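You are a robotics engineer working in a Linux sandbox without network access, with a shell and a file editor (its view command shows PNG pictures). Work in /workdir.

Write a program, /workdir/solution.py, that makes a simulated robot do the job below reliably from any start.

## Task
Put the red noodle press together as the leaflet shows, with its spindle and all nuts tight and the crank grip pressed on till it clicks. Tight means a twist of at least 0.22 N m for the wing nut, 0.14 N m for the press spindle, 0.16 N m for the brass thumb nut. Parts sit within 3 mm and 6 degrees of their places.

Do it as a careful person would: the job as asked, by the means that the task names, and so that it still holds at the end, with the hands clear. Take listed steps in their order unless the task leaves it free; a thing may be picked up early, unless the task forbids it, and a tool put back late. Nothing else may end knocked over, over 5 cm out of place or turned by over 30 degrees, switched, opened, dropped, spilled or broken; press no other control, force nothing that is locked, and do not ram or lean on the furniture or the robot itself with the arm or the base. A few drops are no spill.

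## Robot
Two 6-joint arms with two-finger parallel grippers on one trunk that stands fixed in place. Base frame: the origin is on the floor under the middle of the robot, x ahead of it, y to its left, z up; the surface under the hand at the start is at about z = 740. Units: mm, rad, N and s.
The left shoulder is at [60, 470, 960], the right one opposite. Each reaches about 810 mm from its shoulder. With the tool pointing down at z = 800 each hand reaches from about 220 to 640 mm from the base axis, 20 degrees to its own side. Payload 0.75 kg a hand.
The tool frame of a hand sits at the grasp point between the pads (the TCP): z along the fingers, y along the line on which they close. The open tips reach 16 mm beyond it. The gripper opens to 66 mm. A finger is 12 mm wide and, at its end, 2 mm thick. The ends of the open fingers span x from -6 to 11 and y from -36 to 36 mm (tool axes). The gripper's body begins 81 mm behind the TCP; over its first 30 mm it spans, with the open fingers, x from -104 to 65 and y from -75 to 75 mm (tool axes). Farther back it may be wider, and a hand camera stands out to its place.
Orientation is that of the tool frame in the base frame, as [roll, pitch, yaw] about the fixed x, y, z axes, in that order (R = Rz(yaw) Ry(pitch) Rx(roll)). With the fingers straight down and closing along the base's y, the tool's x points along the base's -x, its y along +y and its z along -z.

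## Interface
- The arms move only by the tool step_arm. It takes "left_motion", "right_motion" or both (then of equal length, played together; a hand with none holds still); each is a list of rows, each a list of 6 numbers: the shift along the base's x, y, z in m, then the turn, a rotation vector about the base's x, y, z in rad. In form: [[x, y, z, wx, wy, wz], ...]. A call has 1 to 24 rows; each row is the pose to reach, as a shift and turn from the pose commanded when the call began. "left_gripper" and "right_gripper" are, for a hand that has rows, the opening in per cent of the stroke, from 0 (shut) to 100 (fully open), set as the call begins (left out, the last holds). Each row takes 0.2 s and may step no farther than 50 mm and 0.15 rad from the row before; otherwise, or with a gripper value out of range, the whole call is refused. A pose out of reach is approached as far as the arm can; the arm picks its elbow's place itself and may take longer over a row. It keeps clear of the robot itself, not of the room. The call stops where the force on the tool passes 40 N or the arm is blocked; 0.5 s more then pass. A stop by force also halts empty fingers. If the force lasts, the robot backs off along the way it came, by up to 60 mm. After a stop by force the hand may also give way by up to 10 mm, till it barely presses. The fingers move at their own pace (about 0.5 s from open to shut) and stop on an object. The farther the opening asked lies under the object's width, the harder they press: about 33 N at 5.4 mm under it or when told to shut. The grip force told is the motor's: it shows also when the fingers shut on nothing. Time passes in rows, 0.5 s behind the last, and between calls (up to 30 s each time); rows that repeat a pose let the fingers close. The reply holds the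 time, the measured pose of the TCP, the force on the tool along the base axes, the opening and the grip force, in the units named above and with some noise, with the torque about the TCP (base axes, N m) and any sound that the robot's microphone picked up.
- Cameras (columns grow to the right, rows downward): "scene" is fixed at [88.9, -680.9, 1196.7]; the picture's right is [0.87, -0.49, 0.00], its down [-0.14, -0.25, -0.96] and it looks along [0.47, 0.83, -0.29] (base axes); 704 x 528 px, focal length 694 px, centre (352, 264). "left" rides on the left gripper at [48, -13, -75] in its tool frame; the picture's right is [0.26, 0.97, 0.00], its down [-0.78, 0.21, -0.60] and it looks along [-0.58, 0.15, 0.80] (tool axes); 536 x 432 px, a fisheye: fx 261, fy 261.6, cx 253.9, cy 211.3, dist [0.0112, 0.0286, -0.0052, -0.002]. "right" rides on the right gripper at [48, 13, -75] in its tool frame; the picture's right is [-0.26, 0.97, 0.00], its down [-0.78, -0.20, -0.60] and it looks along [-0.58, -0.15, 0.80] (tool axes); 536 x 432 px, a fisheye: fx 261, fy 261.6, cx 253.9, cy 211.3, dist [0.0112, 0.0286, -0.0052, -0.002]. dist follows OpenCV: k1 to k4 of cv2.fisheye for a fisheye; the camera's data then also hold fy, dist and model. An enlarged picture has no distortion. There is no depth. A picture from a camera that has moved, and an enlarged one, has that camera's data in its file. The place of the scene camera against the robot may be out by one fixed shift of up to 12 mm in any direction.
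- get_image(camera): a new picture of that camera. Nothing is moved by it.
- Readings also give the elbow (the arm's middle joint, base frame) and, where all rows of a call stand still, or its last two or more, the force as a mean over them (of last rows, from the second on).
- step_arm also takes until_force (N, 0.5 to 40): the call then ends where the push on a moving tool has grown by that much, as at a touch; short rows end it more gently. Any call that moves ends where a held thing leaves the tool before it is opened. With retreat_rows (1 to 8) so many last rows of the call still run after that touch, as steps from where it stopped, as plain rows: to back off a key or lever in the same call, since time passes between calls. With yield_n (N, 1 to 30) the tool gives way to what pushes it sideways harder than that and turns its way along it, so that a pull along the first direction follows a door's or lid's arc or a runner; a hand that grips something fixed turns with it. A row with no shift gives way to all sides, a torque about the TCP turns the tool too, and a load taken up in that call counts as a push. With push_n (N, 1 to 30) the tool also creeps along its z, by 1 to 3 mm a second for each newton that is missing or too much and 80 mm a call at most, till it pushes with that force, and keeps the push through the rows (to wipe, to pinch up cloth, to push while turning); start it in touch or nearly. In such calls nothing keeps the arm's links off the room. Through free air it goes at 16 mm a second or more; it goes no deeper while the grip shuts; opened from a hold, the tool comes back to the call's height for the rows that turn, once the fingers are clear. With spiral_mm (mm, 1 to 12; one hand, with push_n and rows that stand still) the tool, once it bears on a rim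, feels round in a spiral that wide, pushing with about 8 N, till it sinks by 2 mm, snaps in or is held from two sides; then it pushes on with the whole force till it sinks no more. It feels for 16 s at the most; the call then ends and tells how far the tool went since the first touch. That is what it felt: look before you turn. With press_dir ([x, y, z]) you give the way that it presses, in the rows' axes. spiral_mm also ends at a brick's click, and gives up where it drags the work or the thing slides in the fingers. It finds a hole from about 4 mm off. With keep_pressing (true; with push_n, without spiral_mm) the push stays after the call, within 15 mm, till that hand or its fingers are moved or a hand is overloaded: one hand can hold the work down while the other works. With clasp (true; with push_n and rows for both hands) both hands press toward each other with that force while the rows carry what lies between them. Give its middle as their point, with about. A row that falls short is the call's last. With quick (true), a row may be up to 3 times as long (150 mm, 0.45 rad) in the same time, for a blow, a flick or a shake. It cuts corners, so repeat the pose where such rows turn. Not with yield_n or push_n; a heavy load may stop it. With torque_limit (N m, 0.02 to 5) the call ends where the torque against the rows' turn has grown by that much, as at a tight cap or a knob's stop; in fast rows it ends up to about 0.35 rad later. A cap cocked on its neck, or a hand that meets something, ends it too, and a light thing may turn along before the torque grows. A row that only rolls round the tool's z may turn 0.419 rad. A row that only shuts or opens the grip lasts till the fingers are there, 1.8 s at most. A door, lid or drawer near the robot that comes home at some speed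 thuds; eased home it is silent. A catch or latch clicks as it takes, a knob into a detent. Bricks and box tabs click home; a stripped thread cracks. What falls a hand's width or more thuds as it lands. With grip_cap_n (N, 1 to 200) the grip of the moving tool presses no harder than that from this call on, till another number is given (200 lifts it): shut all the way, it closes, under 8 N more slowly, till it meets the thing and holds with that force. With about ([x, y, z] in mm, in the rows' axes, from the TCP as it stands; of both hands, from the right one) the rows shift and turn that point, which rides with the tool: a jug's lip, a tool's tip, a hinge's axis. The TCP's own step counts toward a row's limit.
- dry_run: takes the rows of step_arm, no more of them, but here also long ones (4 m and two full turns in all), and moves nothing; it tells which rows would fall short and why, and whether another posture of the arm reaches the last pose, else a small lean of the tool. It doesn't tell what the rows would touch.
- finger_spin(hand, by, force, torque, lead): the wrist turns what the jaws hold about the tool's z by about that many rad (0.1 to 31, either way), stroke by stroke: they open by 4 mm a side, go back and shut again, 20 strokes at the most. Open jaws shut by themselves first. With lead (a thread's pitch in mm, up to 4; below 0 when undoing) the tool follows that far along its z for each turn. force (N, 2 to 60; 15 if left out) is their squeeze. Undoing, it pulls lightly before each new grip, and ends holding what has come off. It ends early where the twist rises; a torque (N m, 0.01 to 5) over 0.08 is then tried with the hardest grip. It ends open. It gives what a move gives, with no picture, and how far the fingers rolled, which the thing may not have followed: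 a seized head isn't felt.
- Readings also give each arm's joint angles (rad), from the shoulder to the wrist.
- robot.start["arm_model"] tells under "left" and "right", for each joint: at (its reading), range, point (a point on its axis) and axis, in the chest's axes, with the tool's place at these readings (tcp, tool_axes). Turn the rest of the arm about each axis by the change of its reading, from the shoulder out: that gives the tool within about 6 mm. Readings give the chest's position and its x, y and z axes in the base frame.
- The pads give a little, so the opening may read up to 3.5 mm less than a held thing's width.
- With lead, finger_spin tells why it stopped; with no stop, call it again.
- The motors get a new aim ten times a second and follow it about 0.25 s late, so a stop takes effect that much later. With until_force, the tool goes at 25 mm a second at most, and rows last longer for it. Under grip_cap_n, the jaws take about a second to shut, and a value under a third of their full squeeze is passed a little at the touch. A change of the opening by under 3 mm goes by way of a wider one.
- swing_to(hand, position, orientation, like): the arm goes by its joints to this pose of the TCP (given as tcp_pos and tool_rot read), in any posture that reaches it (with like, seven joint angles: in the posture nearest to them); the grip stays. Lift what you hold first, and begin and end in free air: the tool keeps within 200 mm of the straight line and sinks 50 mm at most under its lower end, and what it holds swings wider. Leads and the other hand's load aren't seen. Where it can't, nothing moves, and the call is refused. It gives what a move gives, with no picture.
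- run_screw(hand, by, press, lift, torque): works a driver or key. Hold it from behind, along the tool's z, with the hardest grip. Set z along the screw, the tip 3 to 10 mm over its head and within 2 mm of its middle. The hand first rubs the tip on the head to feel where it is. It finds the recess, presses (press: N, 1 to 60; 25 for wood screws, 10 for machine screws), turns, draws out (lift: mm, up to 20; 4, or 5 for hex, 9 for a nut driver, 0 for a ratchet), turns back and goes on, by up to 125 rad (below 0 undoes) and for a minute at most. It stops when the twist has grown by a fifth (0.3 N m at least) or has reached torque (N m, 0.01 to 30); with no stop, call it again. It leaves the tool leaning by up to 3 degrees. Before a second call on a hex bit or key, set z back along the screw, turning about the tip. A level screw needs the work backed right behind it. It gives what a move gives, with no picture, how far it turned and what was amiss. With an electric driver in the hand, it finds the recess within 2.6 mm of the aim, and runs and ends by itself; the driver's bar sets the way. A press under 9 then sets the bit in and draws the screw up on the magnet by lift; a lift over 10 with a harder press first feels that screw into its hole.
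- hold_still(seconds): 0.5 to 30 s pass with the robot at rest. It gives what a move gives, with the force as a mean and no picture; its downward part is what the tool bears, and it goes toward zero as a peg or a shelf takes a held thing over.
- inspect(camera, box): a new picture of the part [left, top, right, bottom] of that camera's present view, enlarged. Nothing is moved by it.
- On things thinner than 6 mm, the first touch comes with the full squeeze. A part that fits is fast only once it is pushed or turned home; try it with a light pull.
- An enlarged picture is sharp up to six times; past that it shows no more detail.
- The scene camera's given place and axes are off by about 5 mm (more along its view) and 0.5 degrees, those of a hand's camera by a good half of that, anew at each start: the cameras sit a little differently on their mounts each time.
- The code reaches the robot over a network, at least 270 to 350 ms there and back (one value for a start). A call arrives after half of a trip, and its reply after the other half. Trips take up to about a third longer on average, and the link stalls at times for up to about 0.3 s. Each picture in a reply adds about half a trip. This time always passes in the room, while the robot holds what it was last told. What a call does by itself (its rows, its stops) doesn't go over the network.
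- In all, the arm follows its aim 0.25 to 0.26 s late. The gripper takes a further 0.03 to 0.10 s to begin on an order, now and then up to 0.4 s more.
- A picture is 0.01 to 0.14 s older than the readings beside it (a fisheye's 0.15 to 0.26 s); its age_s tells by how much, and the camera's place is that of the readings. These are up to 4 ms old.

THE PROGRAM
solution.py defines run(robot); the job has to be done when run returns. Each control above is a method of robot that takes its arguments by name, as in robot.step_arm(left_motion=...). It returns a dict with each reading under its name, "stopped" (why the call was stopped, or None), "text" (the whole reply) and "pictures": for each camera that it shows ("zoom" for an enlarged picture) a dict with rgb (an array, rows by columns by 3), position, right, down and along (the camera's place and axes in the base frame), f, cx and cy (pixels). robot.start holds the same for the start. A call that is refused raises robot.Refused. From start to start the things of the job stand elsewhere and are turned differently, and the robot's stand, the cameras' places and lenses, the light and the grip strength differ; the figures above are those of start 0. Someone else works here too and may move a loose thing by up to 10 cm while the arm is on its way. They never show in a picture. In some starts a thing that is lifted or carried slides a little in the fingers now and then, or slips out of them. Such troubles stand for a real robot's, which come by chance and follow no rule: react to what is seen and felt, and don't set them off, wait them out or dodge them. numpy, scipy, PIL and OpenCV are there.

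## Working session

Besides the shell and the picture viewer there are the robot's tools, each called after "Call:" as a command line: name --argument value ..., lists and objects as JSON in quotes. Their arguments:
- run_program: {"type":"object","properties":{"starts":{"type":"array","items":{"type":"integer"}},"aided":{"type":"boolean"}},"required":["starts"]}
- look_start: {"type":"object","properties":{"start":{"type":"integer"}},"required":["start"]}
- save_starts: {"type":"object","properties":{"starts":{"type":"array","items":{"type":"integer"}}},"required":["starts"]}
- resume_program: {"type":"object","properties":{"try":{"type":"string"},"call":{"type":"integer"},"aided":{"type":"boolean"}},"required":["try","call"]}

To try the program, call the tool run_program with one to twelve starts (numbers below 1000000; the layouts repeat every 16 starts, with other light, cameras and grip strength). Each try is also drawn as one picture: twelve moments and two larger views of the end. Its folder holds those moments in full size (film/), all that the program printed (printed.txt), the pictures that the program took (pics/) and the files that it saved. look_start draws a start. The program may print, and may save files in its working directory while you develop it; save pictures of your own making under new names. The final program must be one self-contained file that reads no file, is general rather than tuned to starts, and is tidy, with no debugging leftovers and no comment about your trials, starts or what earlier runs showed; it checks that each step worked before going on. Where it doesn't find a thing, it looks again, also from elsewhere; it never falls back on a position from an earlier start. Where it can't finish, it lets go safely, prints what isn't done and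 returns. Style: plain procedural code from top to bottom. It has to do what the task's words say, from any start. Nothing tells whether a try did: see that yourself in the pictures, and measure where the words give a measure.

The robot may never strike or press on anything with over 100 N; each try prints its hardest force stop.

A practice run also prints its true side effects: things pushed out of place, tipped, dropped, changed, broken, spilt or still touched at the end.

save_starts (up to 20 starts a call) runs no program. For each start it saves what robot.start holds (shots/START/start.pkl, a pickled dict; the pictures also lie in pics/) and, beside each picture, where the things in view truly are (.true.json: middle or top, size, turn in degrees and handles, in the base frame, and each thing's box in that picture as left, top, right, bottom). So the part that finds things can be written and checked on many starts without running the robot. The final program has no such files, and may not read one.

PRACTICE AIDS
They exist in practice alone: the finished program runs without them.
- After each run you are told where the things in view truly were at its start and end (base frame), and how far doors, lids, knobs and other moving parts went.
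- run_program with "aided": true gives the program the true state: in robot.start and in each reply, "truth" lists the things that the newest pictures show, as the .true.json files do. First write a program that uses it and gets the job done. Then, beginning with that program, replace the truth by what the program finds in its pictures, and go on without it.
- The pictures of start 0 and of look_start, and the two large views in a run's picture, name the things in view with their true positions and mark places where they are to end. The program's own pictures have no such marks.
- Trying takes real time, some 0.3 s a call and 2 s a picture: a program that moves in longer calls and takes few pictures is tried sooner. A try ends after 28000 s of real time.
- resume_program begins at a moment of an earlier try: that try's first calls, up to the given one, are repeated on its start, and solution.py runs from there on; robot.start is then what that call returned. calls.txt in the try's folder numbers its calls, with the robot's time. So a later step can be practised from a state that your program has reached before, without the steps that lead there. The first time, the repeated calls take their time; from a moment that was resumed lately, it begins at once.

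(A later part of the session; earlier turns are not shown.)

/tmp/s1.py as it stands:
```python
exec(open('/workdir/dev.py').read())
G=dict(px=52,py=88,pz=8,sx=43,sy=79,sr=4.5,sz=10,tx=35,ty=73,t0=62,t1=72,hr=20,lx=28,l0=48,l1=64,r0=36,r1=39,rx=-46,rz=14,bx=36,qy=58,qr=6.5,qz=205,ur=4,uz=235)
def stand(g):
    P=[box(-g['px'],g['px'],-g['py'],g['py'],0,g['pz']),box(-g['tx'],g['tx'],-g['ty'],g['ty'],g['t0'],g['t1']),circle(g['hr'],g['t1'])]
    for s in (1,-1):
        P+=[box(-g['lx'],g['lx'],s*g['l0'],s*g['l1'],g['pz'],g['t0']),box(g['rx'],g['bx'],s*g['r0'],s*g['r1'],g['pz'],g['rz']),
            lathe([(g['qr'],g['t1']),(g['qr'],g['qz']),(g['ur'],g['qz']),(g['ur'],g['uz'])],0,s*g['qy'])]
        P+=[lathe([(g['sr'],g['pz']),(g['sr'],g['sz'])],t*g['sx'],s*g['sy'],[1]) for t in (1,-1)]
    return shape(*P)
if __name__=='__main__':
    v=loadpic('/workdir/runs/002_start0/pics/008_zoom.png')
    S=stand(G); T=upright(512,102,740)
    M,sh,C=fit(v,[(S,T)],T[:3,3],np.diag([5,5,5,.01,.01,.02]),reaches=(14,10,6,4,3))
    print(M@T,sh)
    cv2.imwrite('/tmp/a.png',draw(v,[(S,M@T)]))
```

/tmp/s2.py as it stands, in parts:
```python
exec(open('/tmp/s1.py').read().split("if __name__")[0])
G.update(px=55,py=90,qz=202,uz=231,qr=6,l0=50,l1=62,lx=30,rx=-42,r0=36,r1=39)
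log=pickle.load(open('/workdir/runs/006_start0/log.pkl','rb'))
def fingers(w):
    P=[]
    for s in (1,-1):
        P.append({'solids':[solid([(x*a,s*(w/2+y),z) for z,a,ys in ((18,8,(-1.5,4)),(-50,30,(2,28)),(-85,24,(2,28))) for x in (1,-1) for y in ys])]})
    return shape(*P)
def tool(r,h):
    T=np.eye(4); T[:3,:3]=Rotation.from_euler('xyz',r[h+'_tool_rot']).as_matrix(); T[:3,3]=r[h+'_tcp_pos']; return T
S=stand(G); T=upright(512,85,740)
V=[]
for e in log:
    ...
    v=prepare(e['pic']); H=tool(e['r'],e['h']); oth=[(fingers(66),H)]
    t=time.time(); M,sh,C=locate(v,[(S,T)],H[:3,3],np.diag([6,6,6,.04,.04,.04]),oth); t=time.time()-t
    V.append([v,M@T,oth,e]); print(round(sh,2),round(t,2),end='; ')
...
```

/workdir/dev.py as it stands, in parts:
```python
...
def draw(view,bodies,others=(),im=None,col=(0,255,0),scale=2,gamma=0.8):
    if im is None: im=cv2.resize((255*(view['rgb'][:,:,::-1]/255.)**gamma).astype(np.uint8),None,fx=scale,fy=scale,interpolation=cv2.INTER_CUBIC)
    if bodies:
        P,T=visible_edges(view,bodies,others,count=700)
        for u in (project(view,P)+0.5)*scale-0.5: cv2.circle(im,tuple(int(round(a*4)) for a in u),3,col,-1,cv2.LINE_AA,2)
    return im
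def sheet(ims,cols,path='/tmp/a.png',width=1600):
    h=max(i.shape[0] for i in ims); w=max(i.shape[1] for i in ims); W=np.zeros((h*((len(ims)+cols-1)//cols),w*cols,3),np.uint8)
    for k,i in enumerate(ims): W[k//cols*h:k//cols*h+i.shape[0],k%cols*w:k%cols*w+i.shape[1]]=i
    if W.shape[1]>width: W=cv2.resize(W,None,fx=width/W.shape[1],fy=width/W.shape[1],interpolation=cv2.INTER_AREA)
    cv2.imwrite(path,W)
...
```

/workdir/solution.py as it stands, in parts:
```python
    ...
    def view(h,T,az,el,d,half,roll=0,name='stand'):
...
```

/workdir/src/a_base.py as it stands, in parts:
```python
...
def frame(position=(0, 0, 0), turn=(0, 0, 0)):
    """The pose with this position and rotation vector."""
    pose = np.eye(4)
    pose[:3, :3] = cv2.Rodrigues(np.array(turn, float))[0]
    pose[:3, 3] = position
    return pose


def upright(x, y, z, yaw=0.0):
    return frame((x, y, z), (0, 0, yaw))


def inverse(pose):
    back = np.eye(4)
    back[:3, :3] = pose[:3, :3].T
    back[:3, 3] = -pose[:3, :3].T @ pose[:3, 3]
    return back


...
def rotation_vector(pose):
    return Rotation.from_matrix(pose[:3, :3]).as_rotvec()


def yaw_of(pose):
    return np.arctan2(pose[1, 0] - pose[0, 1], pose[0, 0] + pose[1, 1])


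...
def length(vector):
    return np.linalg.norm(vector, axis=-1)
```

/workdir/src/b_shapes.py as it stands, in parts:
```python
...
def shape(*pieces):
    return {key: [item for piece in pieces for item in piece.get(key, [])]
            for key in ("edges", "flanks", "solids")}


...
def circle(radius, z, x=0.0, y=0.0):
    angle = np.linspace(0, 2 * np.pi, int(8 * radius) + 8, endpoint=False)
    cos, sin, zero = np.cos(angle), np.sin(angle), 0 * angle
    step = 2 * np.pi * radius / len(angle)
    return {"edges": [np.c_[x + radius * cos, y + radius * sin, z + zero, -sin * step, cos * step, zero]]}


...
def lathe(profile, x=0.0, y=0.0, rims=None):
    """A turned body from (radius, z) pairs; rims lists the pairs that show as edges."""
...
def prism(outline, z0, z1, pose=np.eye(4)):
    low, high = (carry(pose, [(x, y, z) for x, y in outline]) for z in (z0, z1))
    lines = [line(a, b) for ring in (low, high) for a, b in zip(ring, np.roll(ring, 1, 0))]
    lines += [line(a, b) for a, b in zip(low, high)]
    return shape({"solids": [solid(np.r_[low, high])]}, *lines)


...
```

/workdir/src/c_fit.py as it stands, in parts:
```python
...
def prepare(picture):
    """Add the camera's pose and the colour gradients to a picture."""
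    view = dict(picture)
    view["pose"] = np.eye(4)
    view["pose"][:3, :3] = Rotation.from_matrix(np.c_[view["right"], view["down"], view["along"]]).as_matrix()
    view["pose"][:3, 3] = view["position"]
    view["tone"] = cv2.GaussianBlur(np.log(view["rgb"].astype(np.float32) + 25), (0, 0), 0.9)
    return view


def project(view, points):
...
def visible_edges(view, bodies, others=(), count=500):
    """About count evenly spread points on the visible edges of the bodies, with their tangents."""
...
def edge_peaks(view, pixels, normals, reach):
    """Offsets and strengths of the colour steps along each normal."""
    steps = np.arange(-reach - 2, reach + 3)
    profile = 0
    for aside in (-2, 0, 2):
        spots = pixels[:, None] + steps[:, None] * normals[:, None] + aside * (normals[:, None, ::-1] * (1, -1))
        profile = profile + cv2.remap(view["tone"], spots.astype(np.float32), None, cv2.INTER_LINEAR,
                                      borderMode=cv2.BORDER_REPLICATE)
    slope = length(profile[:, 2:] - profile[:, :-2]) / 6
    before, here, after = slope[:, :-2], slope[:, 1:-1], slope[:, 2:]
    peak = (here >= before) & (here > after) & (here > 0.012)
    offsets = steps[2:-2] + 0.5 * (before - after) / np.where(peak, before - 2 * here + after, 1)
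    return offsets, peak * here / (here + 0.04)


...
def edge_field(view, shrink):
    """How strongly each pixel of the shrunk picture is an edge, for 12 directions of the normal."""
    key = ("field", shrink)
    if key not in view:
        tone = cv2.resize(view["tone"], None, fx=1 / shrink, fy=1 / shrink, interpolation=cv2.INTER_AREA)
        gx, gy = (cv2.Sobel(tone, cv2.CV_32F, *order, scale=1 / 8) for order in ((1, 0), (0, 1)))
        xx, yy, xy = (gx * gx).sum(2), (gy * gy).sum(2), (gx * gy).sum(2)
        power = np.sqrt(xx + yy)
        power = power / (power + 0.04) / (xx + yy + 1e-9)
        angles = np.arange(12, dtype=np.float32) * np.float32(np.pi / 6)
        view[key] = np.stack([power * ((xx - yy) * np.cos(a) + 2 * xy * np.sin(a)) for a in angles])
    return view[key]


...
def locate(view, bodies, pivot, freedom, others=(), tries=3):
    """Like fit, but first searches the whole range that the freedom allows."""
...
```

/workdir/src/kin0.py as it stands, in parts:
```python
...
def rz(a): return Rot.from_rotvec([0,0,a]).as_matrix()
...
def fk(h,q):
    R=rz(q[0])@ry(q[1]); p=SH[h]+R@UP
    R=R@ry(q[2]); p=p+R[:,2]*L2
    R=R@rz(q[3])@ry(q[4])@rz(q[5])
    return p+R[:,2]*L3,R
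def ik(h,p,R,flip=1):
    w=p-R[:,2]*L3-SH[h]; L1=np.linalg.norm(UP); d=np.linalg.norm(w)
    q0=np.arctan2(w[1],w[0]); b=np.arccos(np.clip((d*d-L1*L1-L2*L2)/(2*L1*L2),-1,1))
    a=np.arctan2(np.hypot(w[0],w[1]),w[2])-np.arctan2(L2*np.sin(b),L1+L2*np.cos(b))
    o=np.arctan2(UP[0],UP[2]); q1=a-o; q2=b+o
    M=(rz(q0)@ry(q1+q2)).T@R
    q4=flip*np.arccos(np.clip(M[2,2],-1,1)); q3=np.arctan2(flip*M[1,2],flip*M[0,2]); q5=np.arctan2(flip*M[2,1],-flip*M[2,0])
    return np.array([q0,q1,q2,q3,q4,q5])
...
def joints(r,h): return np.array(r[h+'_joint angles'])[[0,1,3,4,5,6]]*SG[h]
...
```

View /tmp/a.png

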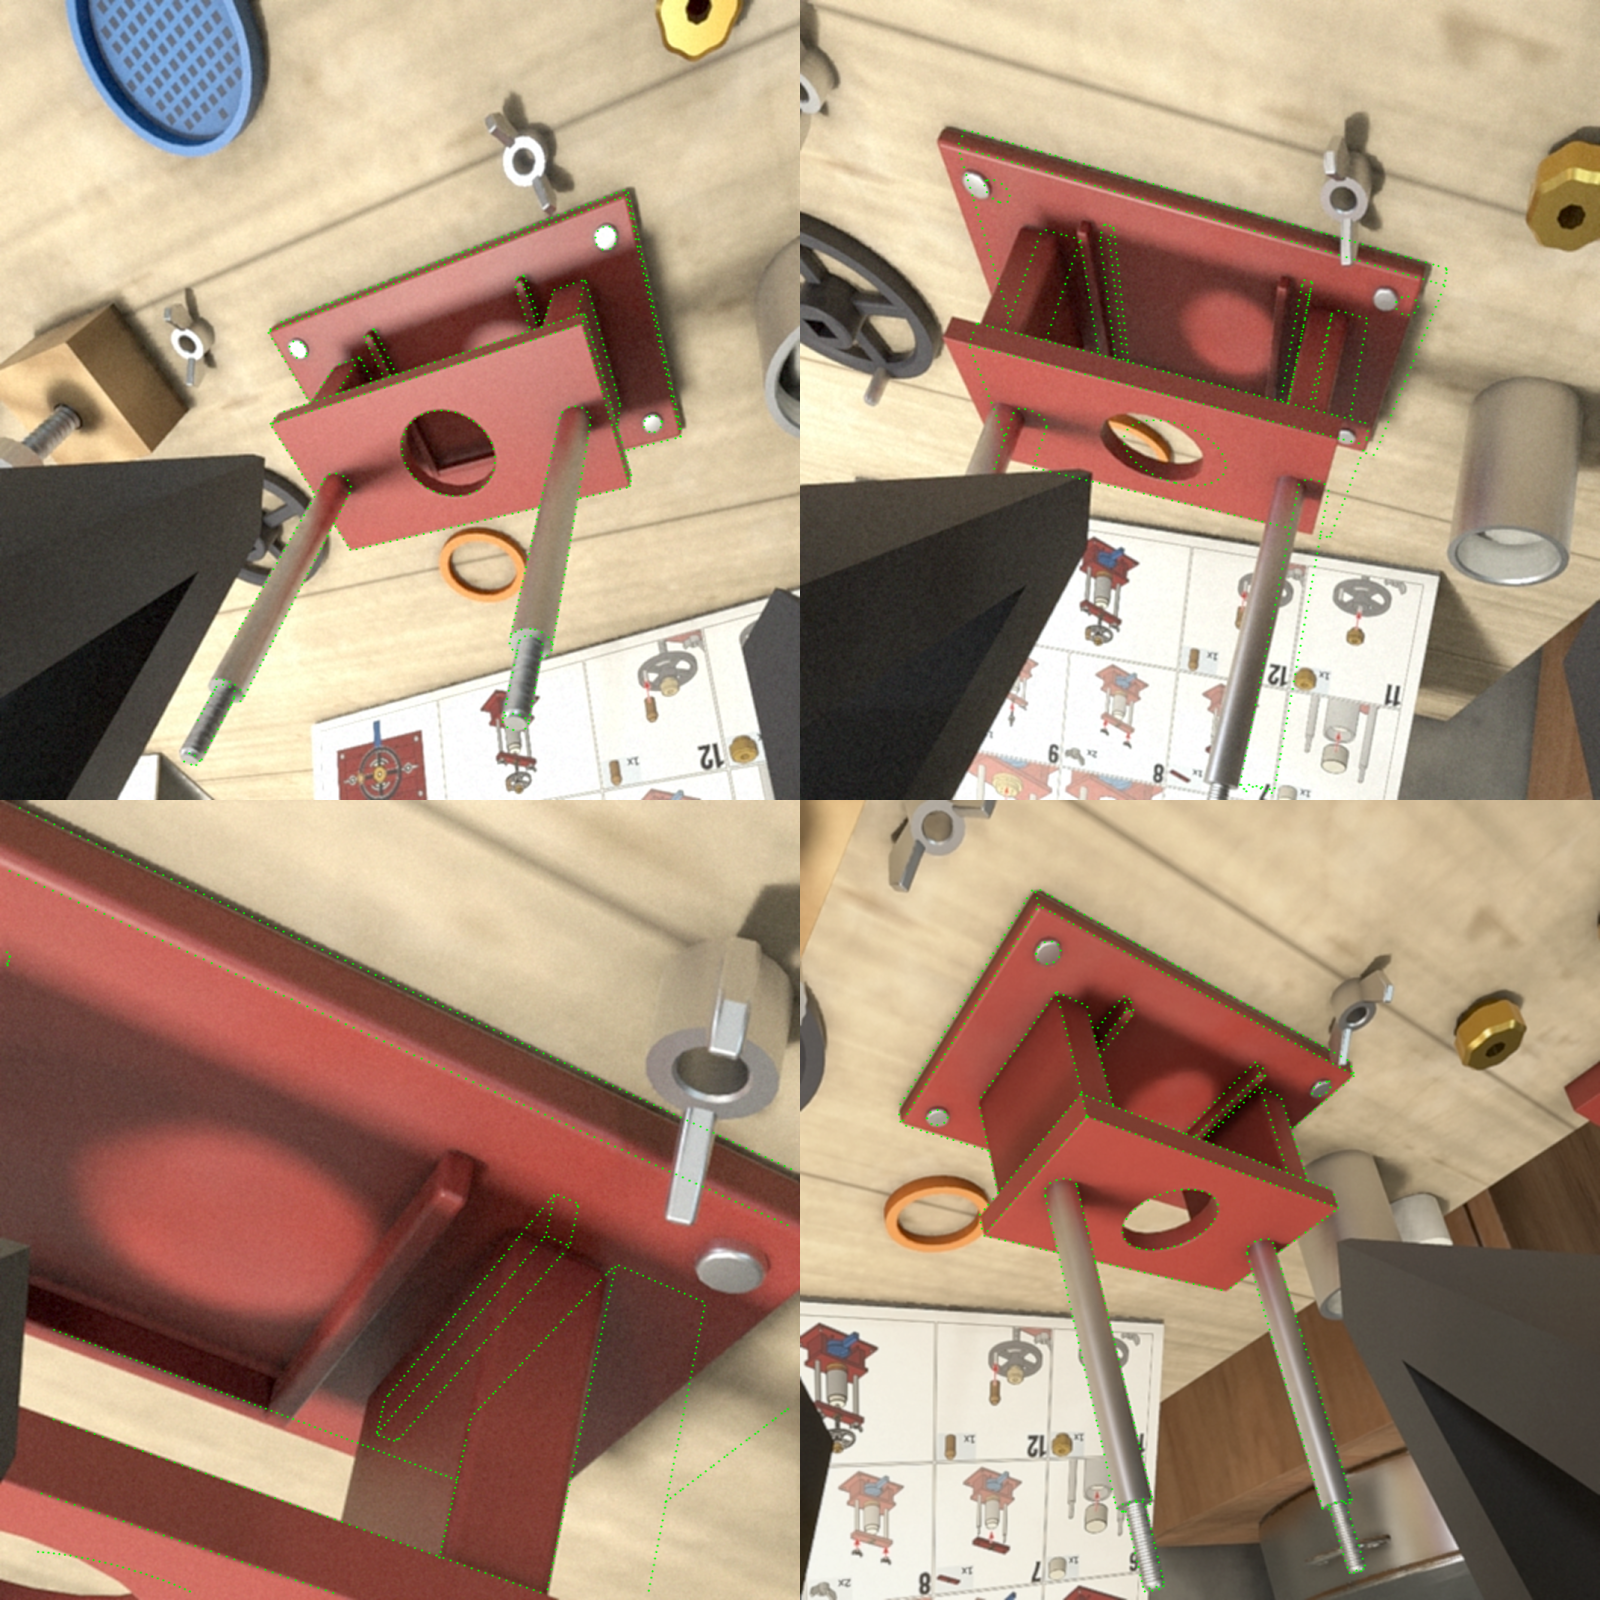

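```bash
cd /workdir; python3 - <<'E'
s=open('src/c_fit.py').read()
s=s.replace('''cv2.GaussianBlur(np.log(view["rgb"].astype(np.float32) + 25), (0, 0), 0.9)''','''cv2.GaussianBlur(view["rgb"].astype(np.float32) + 25, (0, 0), 0.9)''')
s=s.replace('''    slope = length(profile[:, 2:] - profile[:, :-2]) / 6
    before, here, after = slope[:, :-2], slope[:, 1:-1], slope[:, 2:]
    peak = (here >= before) & (here > after) & (here > 0.012)
    offsets = steps[2:-2] + 0.5 * (before - after) / np.where(peak, before - 2 * here + after, 1)
    return offsets, peak * here / (here + 0.04)''','''    change = (profile[:, 2:] - profile[:, :-2]) / 2
    slope = length(change)
    before, here, after = slope[:, :-2], slope[:, 1:-1], slope[:, 2:]
    contrast = length(change[:, 1:-1] / profile[:, 2:-2])
    peak = (here >= before) & (here > after) & (contrast > 0.012)
    offsets = steps[2:-2] + 0.5 * (before - after) / np.where(peak, before - 2 * here + after, 1)
    return offsets, peak * contrast / (contrast + 0.04)''')
s=s.replace('''tone = cv2.resize(view["tone"], None,''','''tone = cv2.resize(np.log(view["tone"]), None,''')
open('src/c_fit.py','w').write(s)
s=open('/tmp/s2.py').read()
s=s.replace("G.update(px=55,py=90,qz=202,uz=231,qr=6,l0=50,l1=62,lx=30,rx=-42,r0=36,r1=39)","G.update(px=55,py=90,qz=200,uz=230,qr=6,l0=51,l1=65,lx=30,rx=-40,r0=36.5,r1=40.5,tx=36,ty=72,hr=21,sy=78,rz=15,ur=3.7)")
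s=s.replace("np.diag([6,6,6,.04,.04,.04]),oth)","np.diag([8,8,8,.06,.06,.06]),oth,6)")
s=s[:s.index('S=stand(G)\nsheet')]
s+='''
exec(open('/workdir/src/kin0.py').read())
T0=upright(512,85,740)
for v,T,oth,e in V:
    h=e['h']; H=tool(e['r'],h); Ht=T0@inverse(T)@H; q=ik(h,H[:3,3],H[:3,:3]); qt=ik(h,Ht[:3,3],Ht[:3,:3]); D=inverse(H)@Ht
    print(h[0],q.round(1),'dq',((qt-q)*1000).round(0),'tool',D[:3,3].round(1),(rotation_vector(D)*1000).round(0),'w',(Ht-H)[:3,3].round(0))
'''
open('/tmp/s2.py','w').write(s)
E
python3 /tmp/s2.py
```

```text
0.67 0.39; 0.7 0.28; 0.71 0.48; 0.63 0.28; 0.65 0.36; 0.67 0.3; 0.66 0.26; 0.7 0.24; 0.65 0.32; 0.67 0.28; 0.67 0.25; 0.64 0.28; 0.71 0.45; 0.73 0.33; 0.66 0.29; 0.42 0.33; 0.5 0.3; 0.66 0.29; 0.66 0.31; 0.63 0.29; 0.65 0.32; 0.7 0.25; 0.66 0.26; 0.655 0.69 0.693 0.695 0.695 0.696 0.697 0.697 {'px': 54.63, 'py': 89.31, 'pz': 8.48, 'sx': 43.03, 'sy': 77.96, 'sr': 4.25, 'sz': 10.81, 'tx': 35.91, 'ty': 71.87, 't0': 62.87, 't1': 72.47, 'hr': 20.93, 'lx': 29.4, 'l0': 50.2, 'l1': 65.34, 'r0': 36.54, 'r1': 40.11, 'rx': -39.73, 'rz': 15.16, 'bx': 35.46, 'qy': 58.01, 'qr': 6.37, 'qz': 200.67, 'ur': 3.53, 'uz': 230.43}
l [-0.7  0.2  1.4 -0.   1.2  0. ] dq [  58.    3.    1. -107.   14.   -6.] tool [2.5 6.6 0.4] [ 87.  12. -95.] w [ 2.  7. -1.]
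l [-0.9  0.2  1.6  0.2  1.1 -0.5] dq [  64.   -6.   13. -110.    0.    2.] tool [ 2.1 11.1  4.3] [  62.   56. -104.] w [ 3. 11. -5.]
l [-1.1  0.2  1.5  0.4  1.2 -1.2] dq [  65.  -18.   29. -101.  -14.   -5.] tool [-0.7 15.3  9.4] [ 15.  86. -97.] w [ 5. 15. -8.]
l [-0.5  0.1  1.7 -0.3  1.   0.7] dq [  57.   10.   -8. -113.   26.   -1.] tool [ 0.3  6.9 -4.1] [  65.  -45. -111.] w [5. 5. 3.]
l [-0.3  0.3  1.4 -0.4  1.3  1.2] dq [  48.    5.   -5. -101.   27.  -17.] tool [ 0.5  3.6 -8.3] [ 41. -81. -90.] w [3. 5. 7.]
l [-0.7 -0.1  2.1 -0.1  0.5  0.1] dq [  71.    7.   -7. -154.   21.   47.] tool [ 0.7 13.   0.1] [  40.    8. -143.] w [ 8. 10. -0.]
l [-0.6  0.   1.7 -0.1  0.9  0.8] dq [  58.    4.   -1. -116.   18.    3.] tool [ 6.4  3.8 -0.1] [  58.  -42. -119.] w [ 3.  7. -1.]
l [-0.8  0.   1.8  0.   0.9 -0.8] dq [  72.    0.    5. -128.    7.   29.] tool [-5.7 11.   1.2] [  43.   57. -116.] w [ 6. 11. -2.]
l [-0.6  0.2  1.5 -0.1  1.   1.5] dq [  52.   -8.   21. -108.    6.   -8.] tool [ 6.9 -4.9 -0.7] [  14.  -70. -112.] w [-1.  8. -2.]
l [-1.2  0.1  2.   0.8  0.9 -1.5] dq [ 75. -19.  21. -97. -20.  -1.] tool [ 0.7 22.9 10.5] [ -22.   71. -123.] w [10. 22. -8.]
l [-0.7  0.4  1.2 -0.   1.4  0. ] dq [  54.    2.    3. -104.   13.   -9.] tool [3.  7.  0.9] [ 92.  14. -83.] w [ 2.  7. -1.]
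l [-0.2  0.1  1.9 -0.8  0.9  1.5] dq [  51.   17.  -21. -100.   42.  -18.] tool [-5.5 12.8 -9.2] [  11.  -80. -115.] w [12.  6. 10.]
l [-0.7 -0.2  1.9 -0.   1.   0.1] dq [  69.    4.   -1. -120.   16.   11.] tool [ 1.5  5.8 -0.1] [  76.    8. -112.] w [ 3.  5. -1.]
l [-1.1  0.4  1.1  0.4  1.5 -1.2] dq [ 61. -26.  46. -97. -19. -14.] tool [-3.5 13.4  9.7] [ 12.  92. -73.] w [ 4. 15. -7.]
l [-0.7  0.2  1.4 -0.   1.2  0. ] dq [  57.    3.   -0. -106.   14.   -7.] tool [2.3 7.  0.6] [ 86.  13. -95.] w [ 3.  7. -1.]
l [-1.1  0.2  2.   0.8  0.7 -1.5] dq [  31.  -13.   47.   -9.   -7. -116.] tool [ 6.6 20.8  7.2] [ -34.   24. -132.] w [ 2. 21. -9.]
l [-1.3  0.5  1.7  0.8  1.1 -1.9] dq [ 42. -25.  61. -45. -22. -79.] tool [ 1.  23.3 13.8] [ -47.   48. -109.] w [  4.  25. -10.]
r [ 0.9  0.3  1.3 -0.   1.1  0. ] dq [-14.  21. -48.  54.  44.  -7.] tool [-4.2  2.3 -2.4] [-43.  16.  29.] w [0. 4. 4.]
r [ 1.1  0.3  1.4 -0.3  1.   0.7] dq [-19.  21. -48.  58.  40. -19.] tool [-3.4  0.1  0.3] [-17.  40.  34.] w [3. 2. 1.]
r [ 0.6  0.3  1.4  0.3  1.  -0.7] dq [-11.  16. -39.  51.  40.   3.] tool [-7.4  1.7 -3.8] [-42. -18.  30.] w [0. 5. 7.]
r [ 0.9  0.   1.9  0.   0.5 -0. ] dq [-14.  13. -33.  58.  37. -12.] tool [-4.7 -0.8  0.3] [-20.  15.  49.] w [3. 2. 3.]
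r [ 1.   0.3  1.2 -0.1  1.2  1. ] dq [-23.  30. -64.  59.  51. -17.] tool [-4.1  3.9 -1.9] [-9. 47. 26.] w [3. 3. 4.]
r [ 0.8  0.4  1.1  0.1  1.2 -1. ] dq [-12.  21. -47.  52.  46.  -1.] tool [-4.4  0.1 -2.8] [-40. -28.  23.] w [-2.  3.  4.]
```

```bash
cd /workdir; cat > /tmp/s3.py <<'E'
exec(open('/workdir/dev.py').read()); exec(open('/workdir/src/kin0.py').read())
from scipy.optimize import least_squares
G,V=pickle.load(open('/tmp/stand.pkl','rb'))
def tool(r,h):
    T=np.eye(4); T[:3,:3]=Rotation.from_euler('xyz',r[h+'_tool_rot']).as_matrix(); T[:3,3]=r[h+'_tcp_pos']; return T
D=[]
for i,(T,e) in enumerate(V):
    if i in(15,16): continue
    H=tool(e['r'],e['h']); D.append((e['h'],ik(e['h'],H[:3,3],H[:3,:3]),H,inverse(T)@H,e))
def res(x,mode):
    out=[]
    for h,q,H,Hs,e in D:
        a=x[3:].reshape(2,-1)[int(h=='right')]
        Ht=upright(512+x[0],85+x[1],740,x[2])@Hs
        p,R=fk(h,q+np.r_[0,0,0,a[:3]]); p=fk(h,q+np.r_[a[3:6],a[12:15]])[0]
        R=Rot.from_rotvec(a[3]*np.array([0,0,1])+(a[4]+a[5])*rz(q[0])[:,1]).as_matrix()@R
        p=p+R@a[6:9]*1000; R=R@Rot.from_rotvec(a[9:12]).as_matrix()
        out.append(np.r_[Ht[:3,3]-p,Rot.from_matrix(Ht[:3,:3]@R.T).as_rotvec()*300])
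    return np.r_[np.ravel(out),x[:3]*[.02,.02,3],x[3:]*np.tile([5,5,5,20,20,20,200,200,200,100,100,100,10,10,10],2)]
s=least_squares(res,np.zeros(33),args=(0,)); print(s.x[:3]*[1,1,1000]); print((s.x[3:]*1000).reshape(2,-1).round(0)); r=s.fun[:6*len(D)].reshape(-1,6); print((r*[1,1,1,3.33,3.33,3.33]).round(1))
E
python3 /tmp/s3.py
```

```text
[ -5.34 -11.47   0.96]
[[-95.  18. -38.  28.   2.  -7.  -3.  -2.   3.   4.  -0.  -0. -88.  29.  -0.]
 [ 54.  23. -14. -20.  -8.   3.  -1.   1.  -4.  -4.  -1.  -0.  43.  37.  -0.]]
[[-0.  -0.3  0.2  1.2  0.6  1.2]
 [-0.4  0.1 -0.1 -0.1 -0.1 -0.3]
 [ 0.   0.1 -0.3 -0.2 -0.5 -0.8]
 [ 0.3  0.4 -0.2 -1.6  0.  -0.7]
 [-0.7  0.1 -0.  -0.7 -0.3  1.5]
 [ 0.1  0.1  0.7 -1.1  0.6 -0.1]
 [ 0.4  0.1  0.2 -0.6  0.3 -0.3]
 [ 0.1 -0.1  0.1 -1.5  0.2 -6.4]
 [-0.7  0.3 -0.  -1.  -3.4  1.7]
 [ 0.2  0.6  0.   0.1  0.5 -1.1]
 [-0.1 -0.2  0.   1.9  1.1  0.4]
 [ 0.5  0.2 -0.7 -3.4  0.3 -2.1]
 [-0.1 -0.3  0.2 -0.7  0.4  1.3]
 [ 0.   0.  -0.5  1.  -1.8  1.4]
 [ 0.3 -0.2  0.2  2.3  0.2  1.8]
 [-0.4 -0.1 -0.2 -0.3 -0.7 -0.4]
 [-0.8 -0.1 -0.5  0.7 -2.7 -0.1]
 [ 0.4 -0.2  0.1  0.   1.1  0.3]
 [ 0.7 -0.1  1.   1.7  1.   3.1]
 [ 0.5 -0.1  0.2 -1.1  3.1  0.5]
 [-0.5 -0.1 -0.6  0.7 -1.1 -1.2]]
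```

```bash
cd /workdir; cat > /tmp/s4.py <<'E'
exec(open('/tmp/s3.py').read().split('def res')[0])
def jac(h,q):
    p,R=fk(h,q); J=[]
    for e in np.eye(6)*1e-5:
        p1,R1=fk(h,q+e); J.append(np.r_[(p1-p)/1e-5,Rot.from_matrix(R1@R.T).as_rotvec()/1e-5])
    return np.array(J).T
def grav(h,q):
    J=jac(h,q); p,R=fk(h,q)
    c=R@np.array([-12,0,-125.]); g=np.array([0,0,-1.])
    return J.T@np.r_[g,np.cross(c,g)]/1000
GR=[grav(h,q) for h,q,*_ in D]
def res(x,mode):
    out=[]
    for (h,q,H,Hs,e),g in zip(D,GR):
        a=x[3:].reshape(2,-1)[int(h=='right')]
        Ht=upright(512+x[0],85+x[1],740,x[2])@Hs
        p,R=fk(h,q+a[:6]+a[12:18]*g*mode)
        p=p+R@a[6:9]*1000; R=R@Rot.from_rotvec(a[9:12]).as_matrix()
        out.append(np.r_[Ht[:3,3]-p,Rot.from_matrix(Ht[:3,:3]@R.T).as_rotvec()*300])
    return np.r_[np.ravel(out),x[:3]*[.02,.02,3],x[3:]*np.tile([10,10,10,5,5,5,200,200,200,100,100,100,5,5,5,1,1,1],2)]
for mode in (0,1):
    s=least_squares(res,np.zeros(39),args=(mode,)); print(s.x[:3]*[1,1,1000]); print((s.x[3:]*1000).reshape(2,-1).round(0)); r=s.fun[:6*len(D)].reshape(-1,6); print((r*[1,1,1,3.33,3.33,3.33]).std(0))
log=pickle.load(open('/workdir/runs/006_start0/log.pkl','rb'))
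X=[]
for e in log:
    h=e['h']; qc=ik(h,*e['cmd']); q=joints(e['r'],h); J=jac(h,q)
    tau=J.T@np.r_[np.array(e['r'][h+'_force'])/1000,e['r'][h+'_moment']]
    X.append(np.r_[(q-qc)*1000,tau,grav(h,q)])
X=np.array(X)
for j in range(6):
    A=np.c_[X[:,6+j],X[:,12+j],np.ones(len(X))]; c=np.linalg.lstsq(A,X[:,j],rcond=None)[0]
    print(j,c,'res',(A@c-X[:,j]).std().round(1),'tau',np.sort(X[:,6+j])[[1,5,10,20,25,35,40,-2]])
E
python3 /tmp/s4.py
```

```text
[ -5.16 -11.63   0.9 ]
[[ 30.  -5.   0. -95.  19. -36.  -3.  -2.   5.   6.  -0.  -0.   0.  -0.   0.  -0.  -0.   0.]
 [-25. -20.  17.  54.  22. -18.  -1.   2.  -2.  -6.  -1.  -0.   0.   0.   0.   0.   0.   0.]]
[0.41 0.28 0.55 1.7  1.67 1.91]
[ -5.88 -12.34  -0.5 ]
[[  29.   -9.    1.  -95.   19.  -36.   -3.   -2.    5.    6.    1.   -0.   -0.    9.   -2.  -49.  -43. -308.]
 [ -24.  -36.    4.   54.   21.  -16.   -0.    2.   -1.   -5.   -1.   -0.   -0.   26.   49.   29.   20.  -53.]]
[0.45 0.31 0.46 1.33 1.76 1.67]
0 [ 1.04e+01 -1.94e+11 -1.03e+00] res 7.6 tau [-1.22 -0.63 -0.38 -0.11  0.08  0.28  0.57  0.9 ]
1 [ -4.22 -42.78  33.04] res 9.7 tau [-1.3  -0.17 -0.1   0.2   0.32  0.69  0.91  1.31]
2 [ 5.48 35.35  0.01] res 5.3 tau [-2.61 -2.17 -2.   -1.5   1.14  2.47  2.68  3.02]
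3 [ -2.52 234.01   0.06] res 6.2 tau [-0.44 -0.26 -0.22 -0.11 -0.07  0.15  0.27  0.3 ]
4 [ -2.66 140.19  -3.1 ] res 5.4 tau [-1.76 -1.47 -1.03 -0.56  0.24  1.55  1.77  1.87]
5 [  65.69 -560.36    0.09] res 9.8 tau [-0.08 -0.07 -0.06 -0.    0.04  0.06  0.08  0.12]
```

```bash
cd /workdir
cat > /tmp/s5.py <<'E'
exec(open('/tmp/s4.py').read().split('GR=')[0])
log=pickle.load(open('/workdir/runs/006_start0/log.pkl','rb'))
X=[]
for a,e in zip(log,log[1:]):
    if a['h']!=e['h'] or (a['name']=='stand')!=(e['name']=='stand') and e['h']=='left': continue
    h=e['h']; qc=ik(h,*e['cmd']); q=joints(e['r'],h); d=qc-ik(h,*a['cmd'])
    X.append(np.r_[(q-qc)*1000,np.clip(d/0.02,-1,1),grav(h,q)])
X=np.array(X)
for j in range(6):
    m=abs(X[:,6+j])==1
    A=np.c_[X[m,6+j],X[m,12+j]*(j>0),np.ones(m.sum())]; c=np.linalg.lstsq(A,X[m,j],rcond=None)[0]
    print(j,c,'res',(A@c-X[m,j]).std().round(1),X[m,j][X[m,6+j]>0].round().astype(int),X[m,j][X[m,6+j]<0].round().astype(int))
E
python3 /tmp/s5.py
cat > /tmp/p1.py <<'E'
exec(open('/tmp/s2.py').read().split('S=stand(G); T=up')[0])
exec('def bundle'+open('/tmp/s2.py').read().split('def bundle')[1].split('G={k:v')[0])
exec(open('/workdir/src/kin0.py').read())
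OFF={'left':np.array([30,-5,0,-95,19,-36,-3,-2,5,6,0,0])/1000,'right':np.array([-25,-20,17,54,22,-18,-1,2,-2,-6,-1,0])/1000}
def corrected(e):
    h=e['h']; H=tool(e['r'],h); a=OFF[h]; p,R=fk(h,ik(h,H[:3,3],H[:3,:3])+a[:6]); Ht=np.eye(4); Ht[:3,:3]=R; Ht[:3,3]=p
    Ht=Ht@frame(a[6:9]*1000,a[9:12]); v=prepare(e['pic']); v['pose']=Ht@inverse(H)@v['pose']; return v,Ht
def wing(g):
    P=[lathe([(g['r'],0),(g['r'],g['h'])]),circle(g['hr'],g['h'])]
    for s in(1,-1): P.append(prism([(s*g['a0'],g['b0']),(s*g['a1'],g['b1']),(s*g['a2'],g['b2']),(s*g['a3'],g['b2']),(s*g['a4'],g['b4'])],-g['t'],g['t'],frame(turn=(np.pi/2,0,0))))
    return shape(*P)
def octa(r): return [(r*np.cos(a),r*np.sin(a)) for a in np.arange(8)*np.pi/4]
MODELS=dict(
 die=(lambda g:shape(lathe([(g['r0'],0),(g['r0'],g['z0']),(g['r1'],g['z0']),(g['r1'],g['z1']),(g['r2'],g['z1']),(g['r2'],g['z2']),(g['r3'],g['z3'])])),dict(r0=20,z0=6,r1=27,z1=16,r2=21,z2=26,r3=19.5,z3=28),['r1'],(335,213,0)),
 piston=(lambda g:lathe([(g['r'],0),(g['r'],g['z']),(g['r1'],g['z1'])]),dict(r=21,z=33,r1=20,z1=34),['z1'],(522,313,0)),
 barrel=(lambda g:shape(lathe([(g['r'],0),(g['r'],g['z'])]),circle(g['r1'],g['z']),circle(g['r2'],g['z2'])),dict(r=26,z=75,r1=23,r2=21.7,z2=73.5),['z'],(520,233,0)),
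 grip=(lambda g:lathe([(g['r0'],0),(g['r0'],g['z0']),(g['r1'],g['z1']),(g['r2'],g['z2'])]),dict(r0=8,z0=22,r1=9,z1=30,r2=5.5,z2=36),['z2'],(269,251,0)),
 thumb=(lambda g:shape(lathe([(g['r0'],0),(g['r0'],g['z0']),(g['r1'],g['z0']),(g['r1'],g['z1']),(g['r2'],g['z2'])]),circle(g['hr'],g['z2'])),dict(r0=9,z0=6,r1=13.5,z1=18,r2=11.5,z2=20,hr=4),['z2'],(410,203,5)),
 wing=(wing,dict(r=8,h=11,hr=4.3,a0=7,b0=2,a1=17,b1=8,a2=20,b2=22,a3=15,a4=7,b4=12,t=1.6),['b2'],(432,132,20)),
 cross=(lambda g:shape(box(-g['l'],g['l'],-g['w'],g['w'],0,g['h']),lathe([(g['r'],g['h']),(g['r'],g['z'])]),circle(g['hr'],g['z']),circle(g['sr'],g['h'],g['s']),circle(g['sr'],g['h'],-g['s'])),dict(l=73,w=15,h=16,r=11,z=20,hr=7,sr=4.6,s=58),['l'],(341,312,2)),
 sieve=(lambda g:shape(lathe([(g['r'],0),(g['r'],g['h'])]),circle(g['ri'],g['h']),box(-g['w'],g['w'],-g['l'],-33,g['z0'],g['z1'])),dict(r=35,h=14,ri=32,w=7,l=88,z0=1,z1=17),['r'],(351,14,-79)),
 wheel=(lambda g:shape({'edges':lathe([(g['r'],0),(g['r'],g['h'])])['edges'],'flanks':[(0,0,g['r'],0,g['r'],g['h'])]},circle(g['ri'],g['h']),lathe([(g['hr'],0),(g['hr'],g['hz'])]),{'edges':prism([(a*g['s'],b*g['s']) for a,b in((1,1),(1,-1),(-1,-1),(-1,1))],0,g['hz'])['edges'][4:8]},lathe([(g['pr'],g['h']),(g['pr'],g['pz'])],g['px'],0),*[prism([(12,-g['sw']),(37,-g['sw']),(37,g['sw']),(12,g['sw'])],1,g['sz'],upright(0,0,0,k*np.pi/2)) for k in range(4)]),dict(r=45,h=10,ri=37,hr=13,hz=20,s=5.5,pr=3,pz=30,px=41,sw=4,sz=8),['r'],(558,-96,12)),
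 spindle=(lambda g:shape(lathe([(g['r'],50),(g['r'],g['z0']),(g['cr'],g['z0']),(g['cr'],g['z1'])]),box(-g['s'],g['s'],-g['s'],g['s'],g['z1'],g['z2']),lathe([(g['ur'],g['z2']),(g['ur'],g['z3'])]),box(-g['b'],g['b'],-g['b'],g['b'],0,g['bz'])),dict(r=6,z0=90,cr=14,z1=104,s=5,z2=123,ur=3.7,z3=138,b=30,bz=50),['z3'],(447,-120,-105)),
)
names=sys.argv[1:]; ims=[]
for n in names:
    mk,G,fix,(x,y,a)=MODELS[n]; G={k:v+0.013 for k,v in G.items()}; V=[]
    for e in log:
        if e['name']!=n or (n=='wheel' and len(V)): continue
        v,Ht=corrected(e); T=upright(x,y,740,a*DEG) if not(n=='wing' and e['h']=='right') else upright(448,-55,740,-21*DEG)
        if n=='spindle': T=upright(x,y,740,-15*DEG)
        oth=[(fingers(66),Ht)]; M,sh,C=locate(v,[(mk(G),T)],T[:3,3],np.diag([2,2,1,.005,.005,.1 if n=='spindle' else .02]),oth); V.append([v,M@T,oth,e]); print(n,(M@T)[:3,3],round(yaw_of(M@T)/DEG,1),round(sh,2))
    pickle.dump((G,V),open(f'/tmp/{n}.pkl','wb'))
    for v,T,oth,e in V[:2]:
        im=draw(v,[(mk(G),T)],oth,gamma=0.6 if n=='wheel' else 0.9); u=project(v,visible_edges(v,[(mk(G),T)])[0])*2; c=(u.min(0)+u.max(0))/2; r=(u.max(0)-u.min(0)).max()/2+25
        ims.append(cv2.warpAffine(im,np.array([[250/r,0,250-c[0]*250/r],[0,250/r,250-c[1]*250/r]]),(500,500),flags=cv2.INTER_AREA))
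sheet(ims,4,width=2000)
E
python3 /tmp/p1.py die piston barrel grip thumb wing
```

```text
0 [-5.4   0.   -1.71] res 9.8 [ -7   1  -6  -4  -1  -6  -4  -6  -6  -7  -7   2  -5   1  -4   0 -63  -4  -7] [ 7 -2  6  4  7  9  0 -3  1 -2  3 10  8  2  4  4  5  3  9  0]
1 [-11.38  30.     1.8 ] res 3.4 [0 4 0 6 1 5 3 0 6 6 7 1 0 9 4 8 7 4] [32 24 26 28 25 27 22 28 28 25 27 13 14 19 20 26 29 24 21 23 22 26]
2 [-12.64  30.16   2.1 ] res 5.9 [ -4   6   1  -3  -4  -2   0   0   1  -3   0   6   0  -7  -1  -7  -1   9   1 -23  -5  -2] [30 29 27 22 30 19 22 21 30 25 13 14 29 31 19 26 14 32 23]
3 [ -4.13 131.98   0.09] res 5.5 [-10  -4 -10  -3 -16  -9  -5  -9   0   6   4   1  -1 -13 -18  -4 -13  -5  -4  -4] [ 7  5  6  0  5 14  8  7  7  0  6  2  7  9  9  0  2 -4 15 19]
4 [-5.23 90.69 -2.39] res 4.0 [ -7  -6  -1  -1  -8  -2  -5  -9 -11  -6 -10   1   1 -11  -8  -3  -2   1 -16  -8] [ 6 -1  5  5  4 -2  6 10 -1  7  3  3  9  2 14  6  7 10  0 10  4]
5 [ -9.15 275.23   1.  ] res 7.0 [ -8  -1 -10  -5  -9 -16 -13 -12  -6  -9   0  -4  -4  -9  -5 -12  -4 -10   4 -17 -18] [19  9 20 17 20 15  8  1 13  6 -9 -4  3 12 19 22 12 11  8 10 -1]
die [330.15 209.38 740.1 ] 0.0 0.51
die [330.94 209.28 738.5 ] -0.0 0.46
piston [518.99 308.41 739.54] 0.0 0.58
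piston [520.4  308.99 739.34] 0.0 0.6
barrel [516.18 229.19 740.5 ] -0.0 0.54
barrel [516.75 229.5  740.22] 0.0 0.58
grip [263.82 248.07 739.62] -0.0 0.45
grip [264.68 248.18 739.61] 0.0 0.44
thumb [405.36 199.59 740.45] 5.0 0.41
thumb [405.13 199.95 740.43] 5.0 0.42
wing [427.37 128.55 740.41] 21.0 0.4
wing [427.75 128.78 740.3 ] 20.8 0.35
wing [444.3  -57.41 739.52] -21.2 0.36
wing [445.68 -59.32 739.53] -22.0 0.33
```

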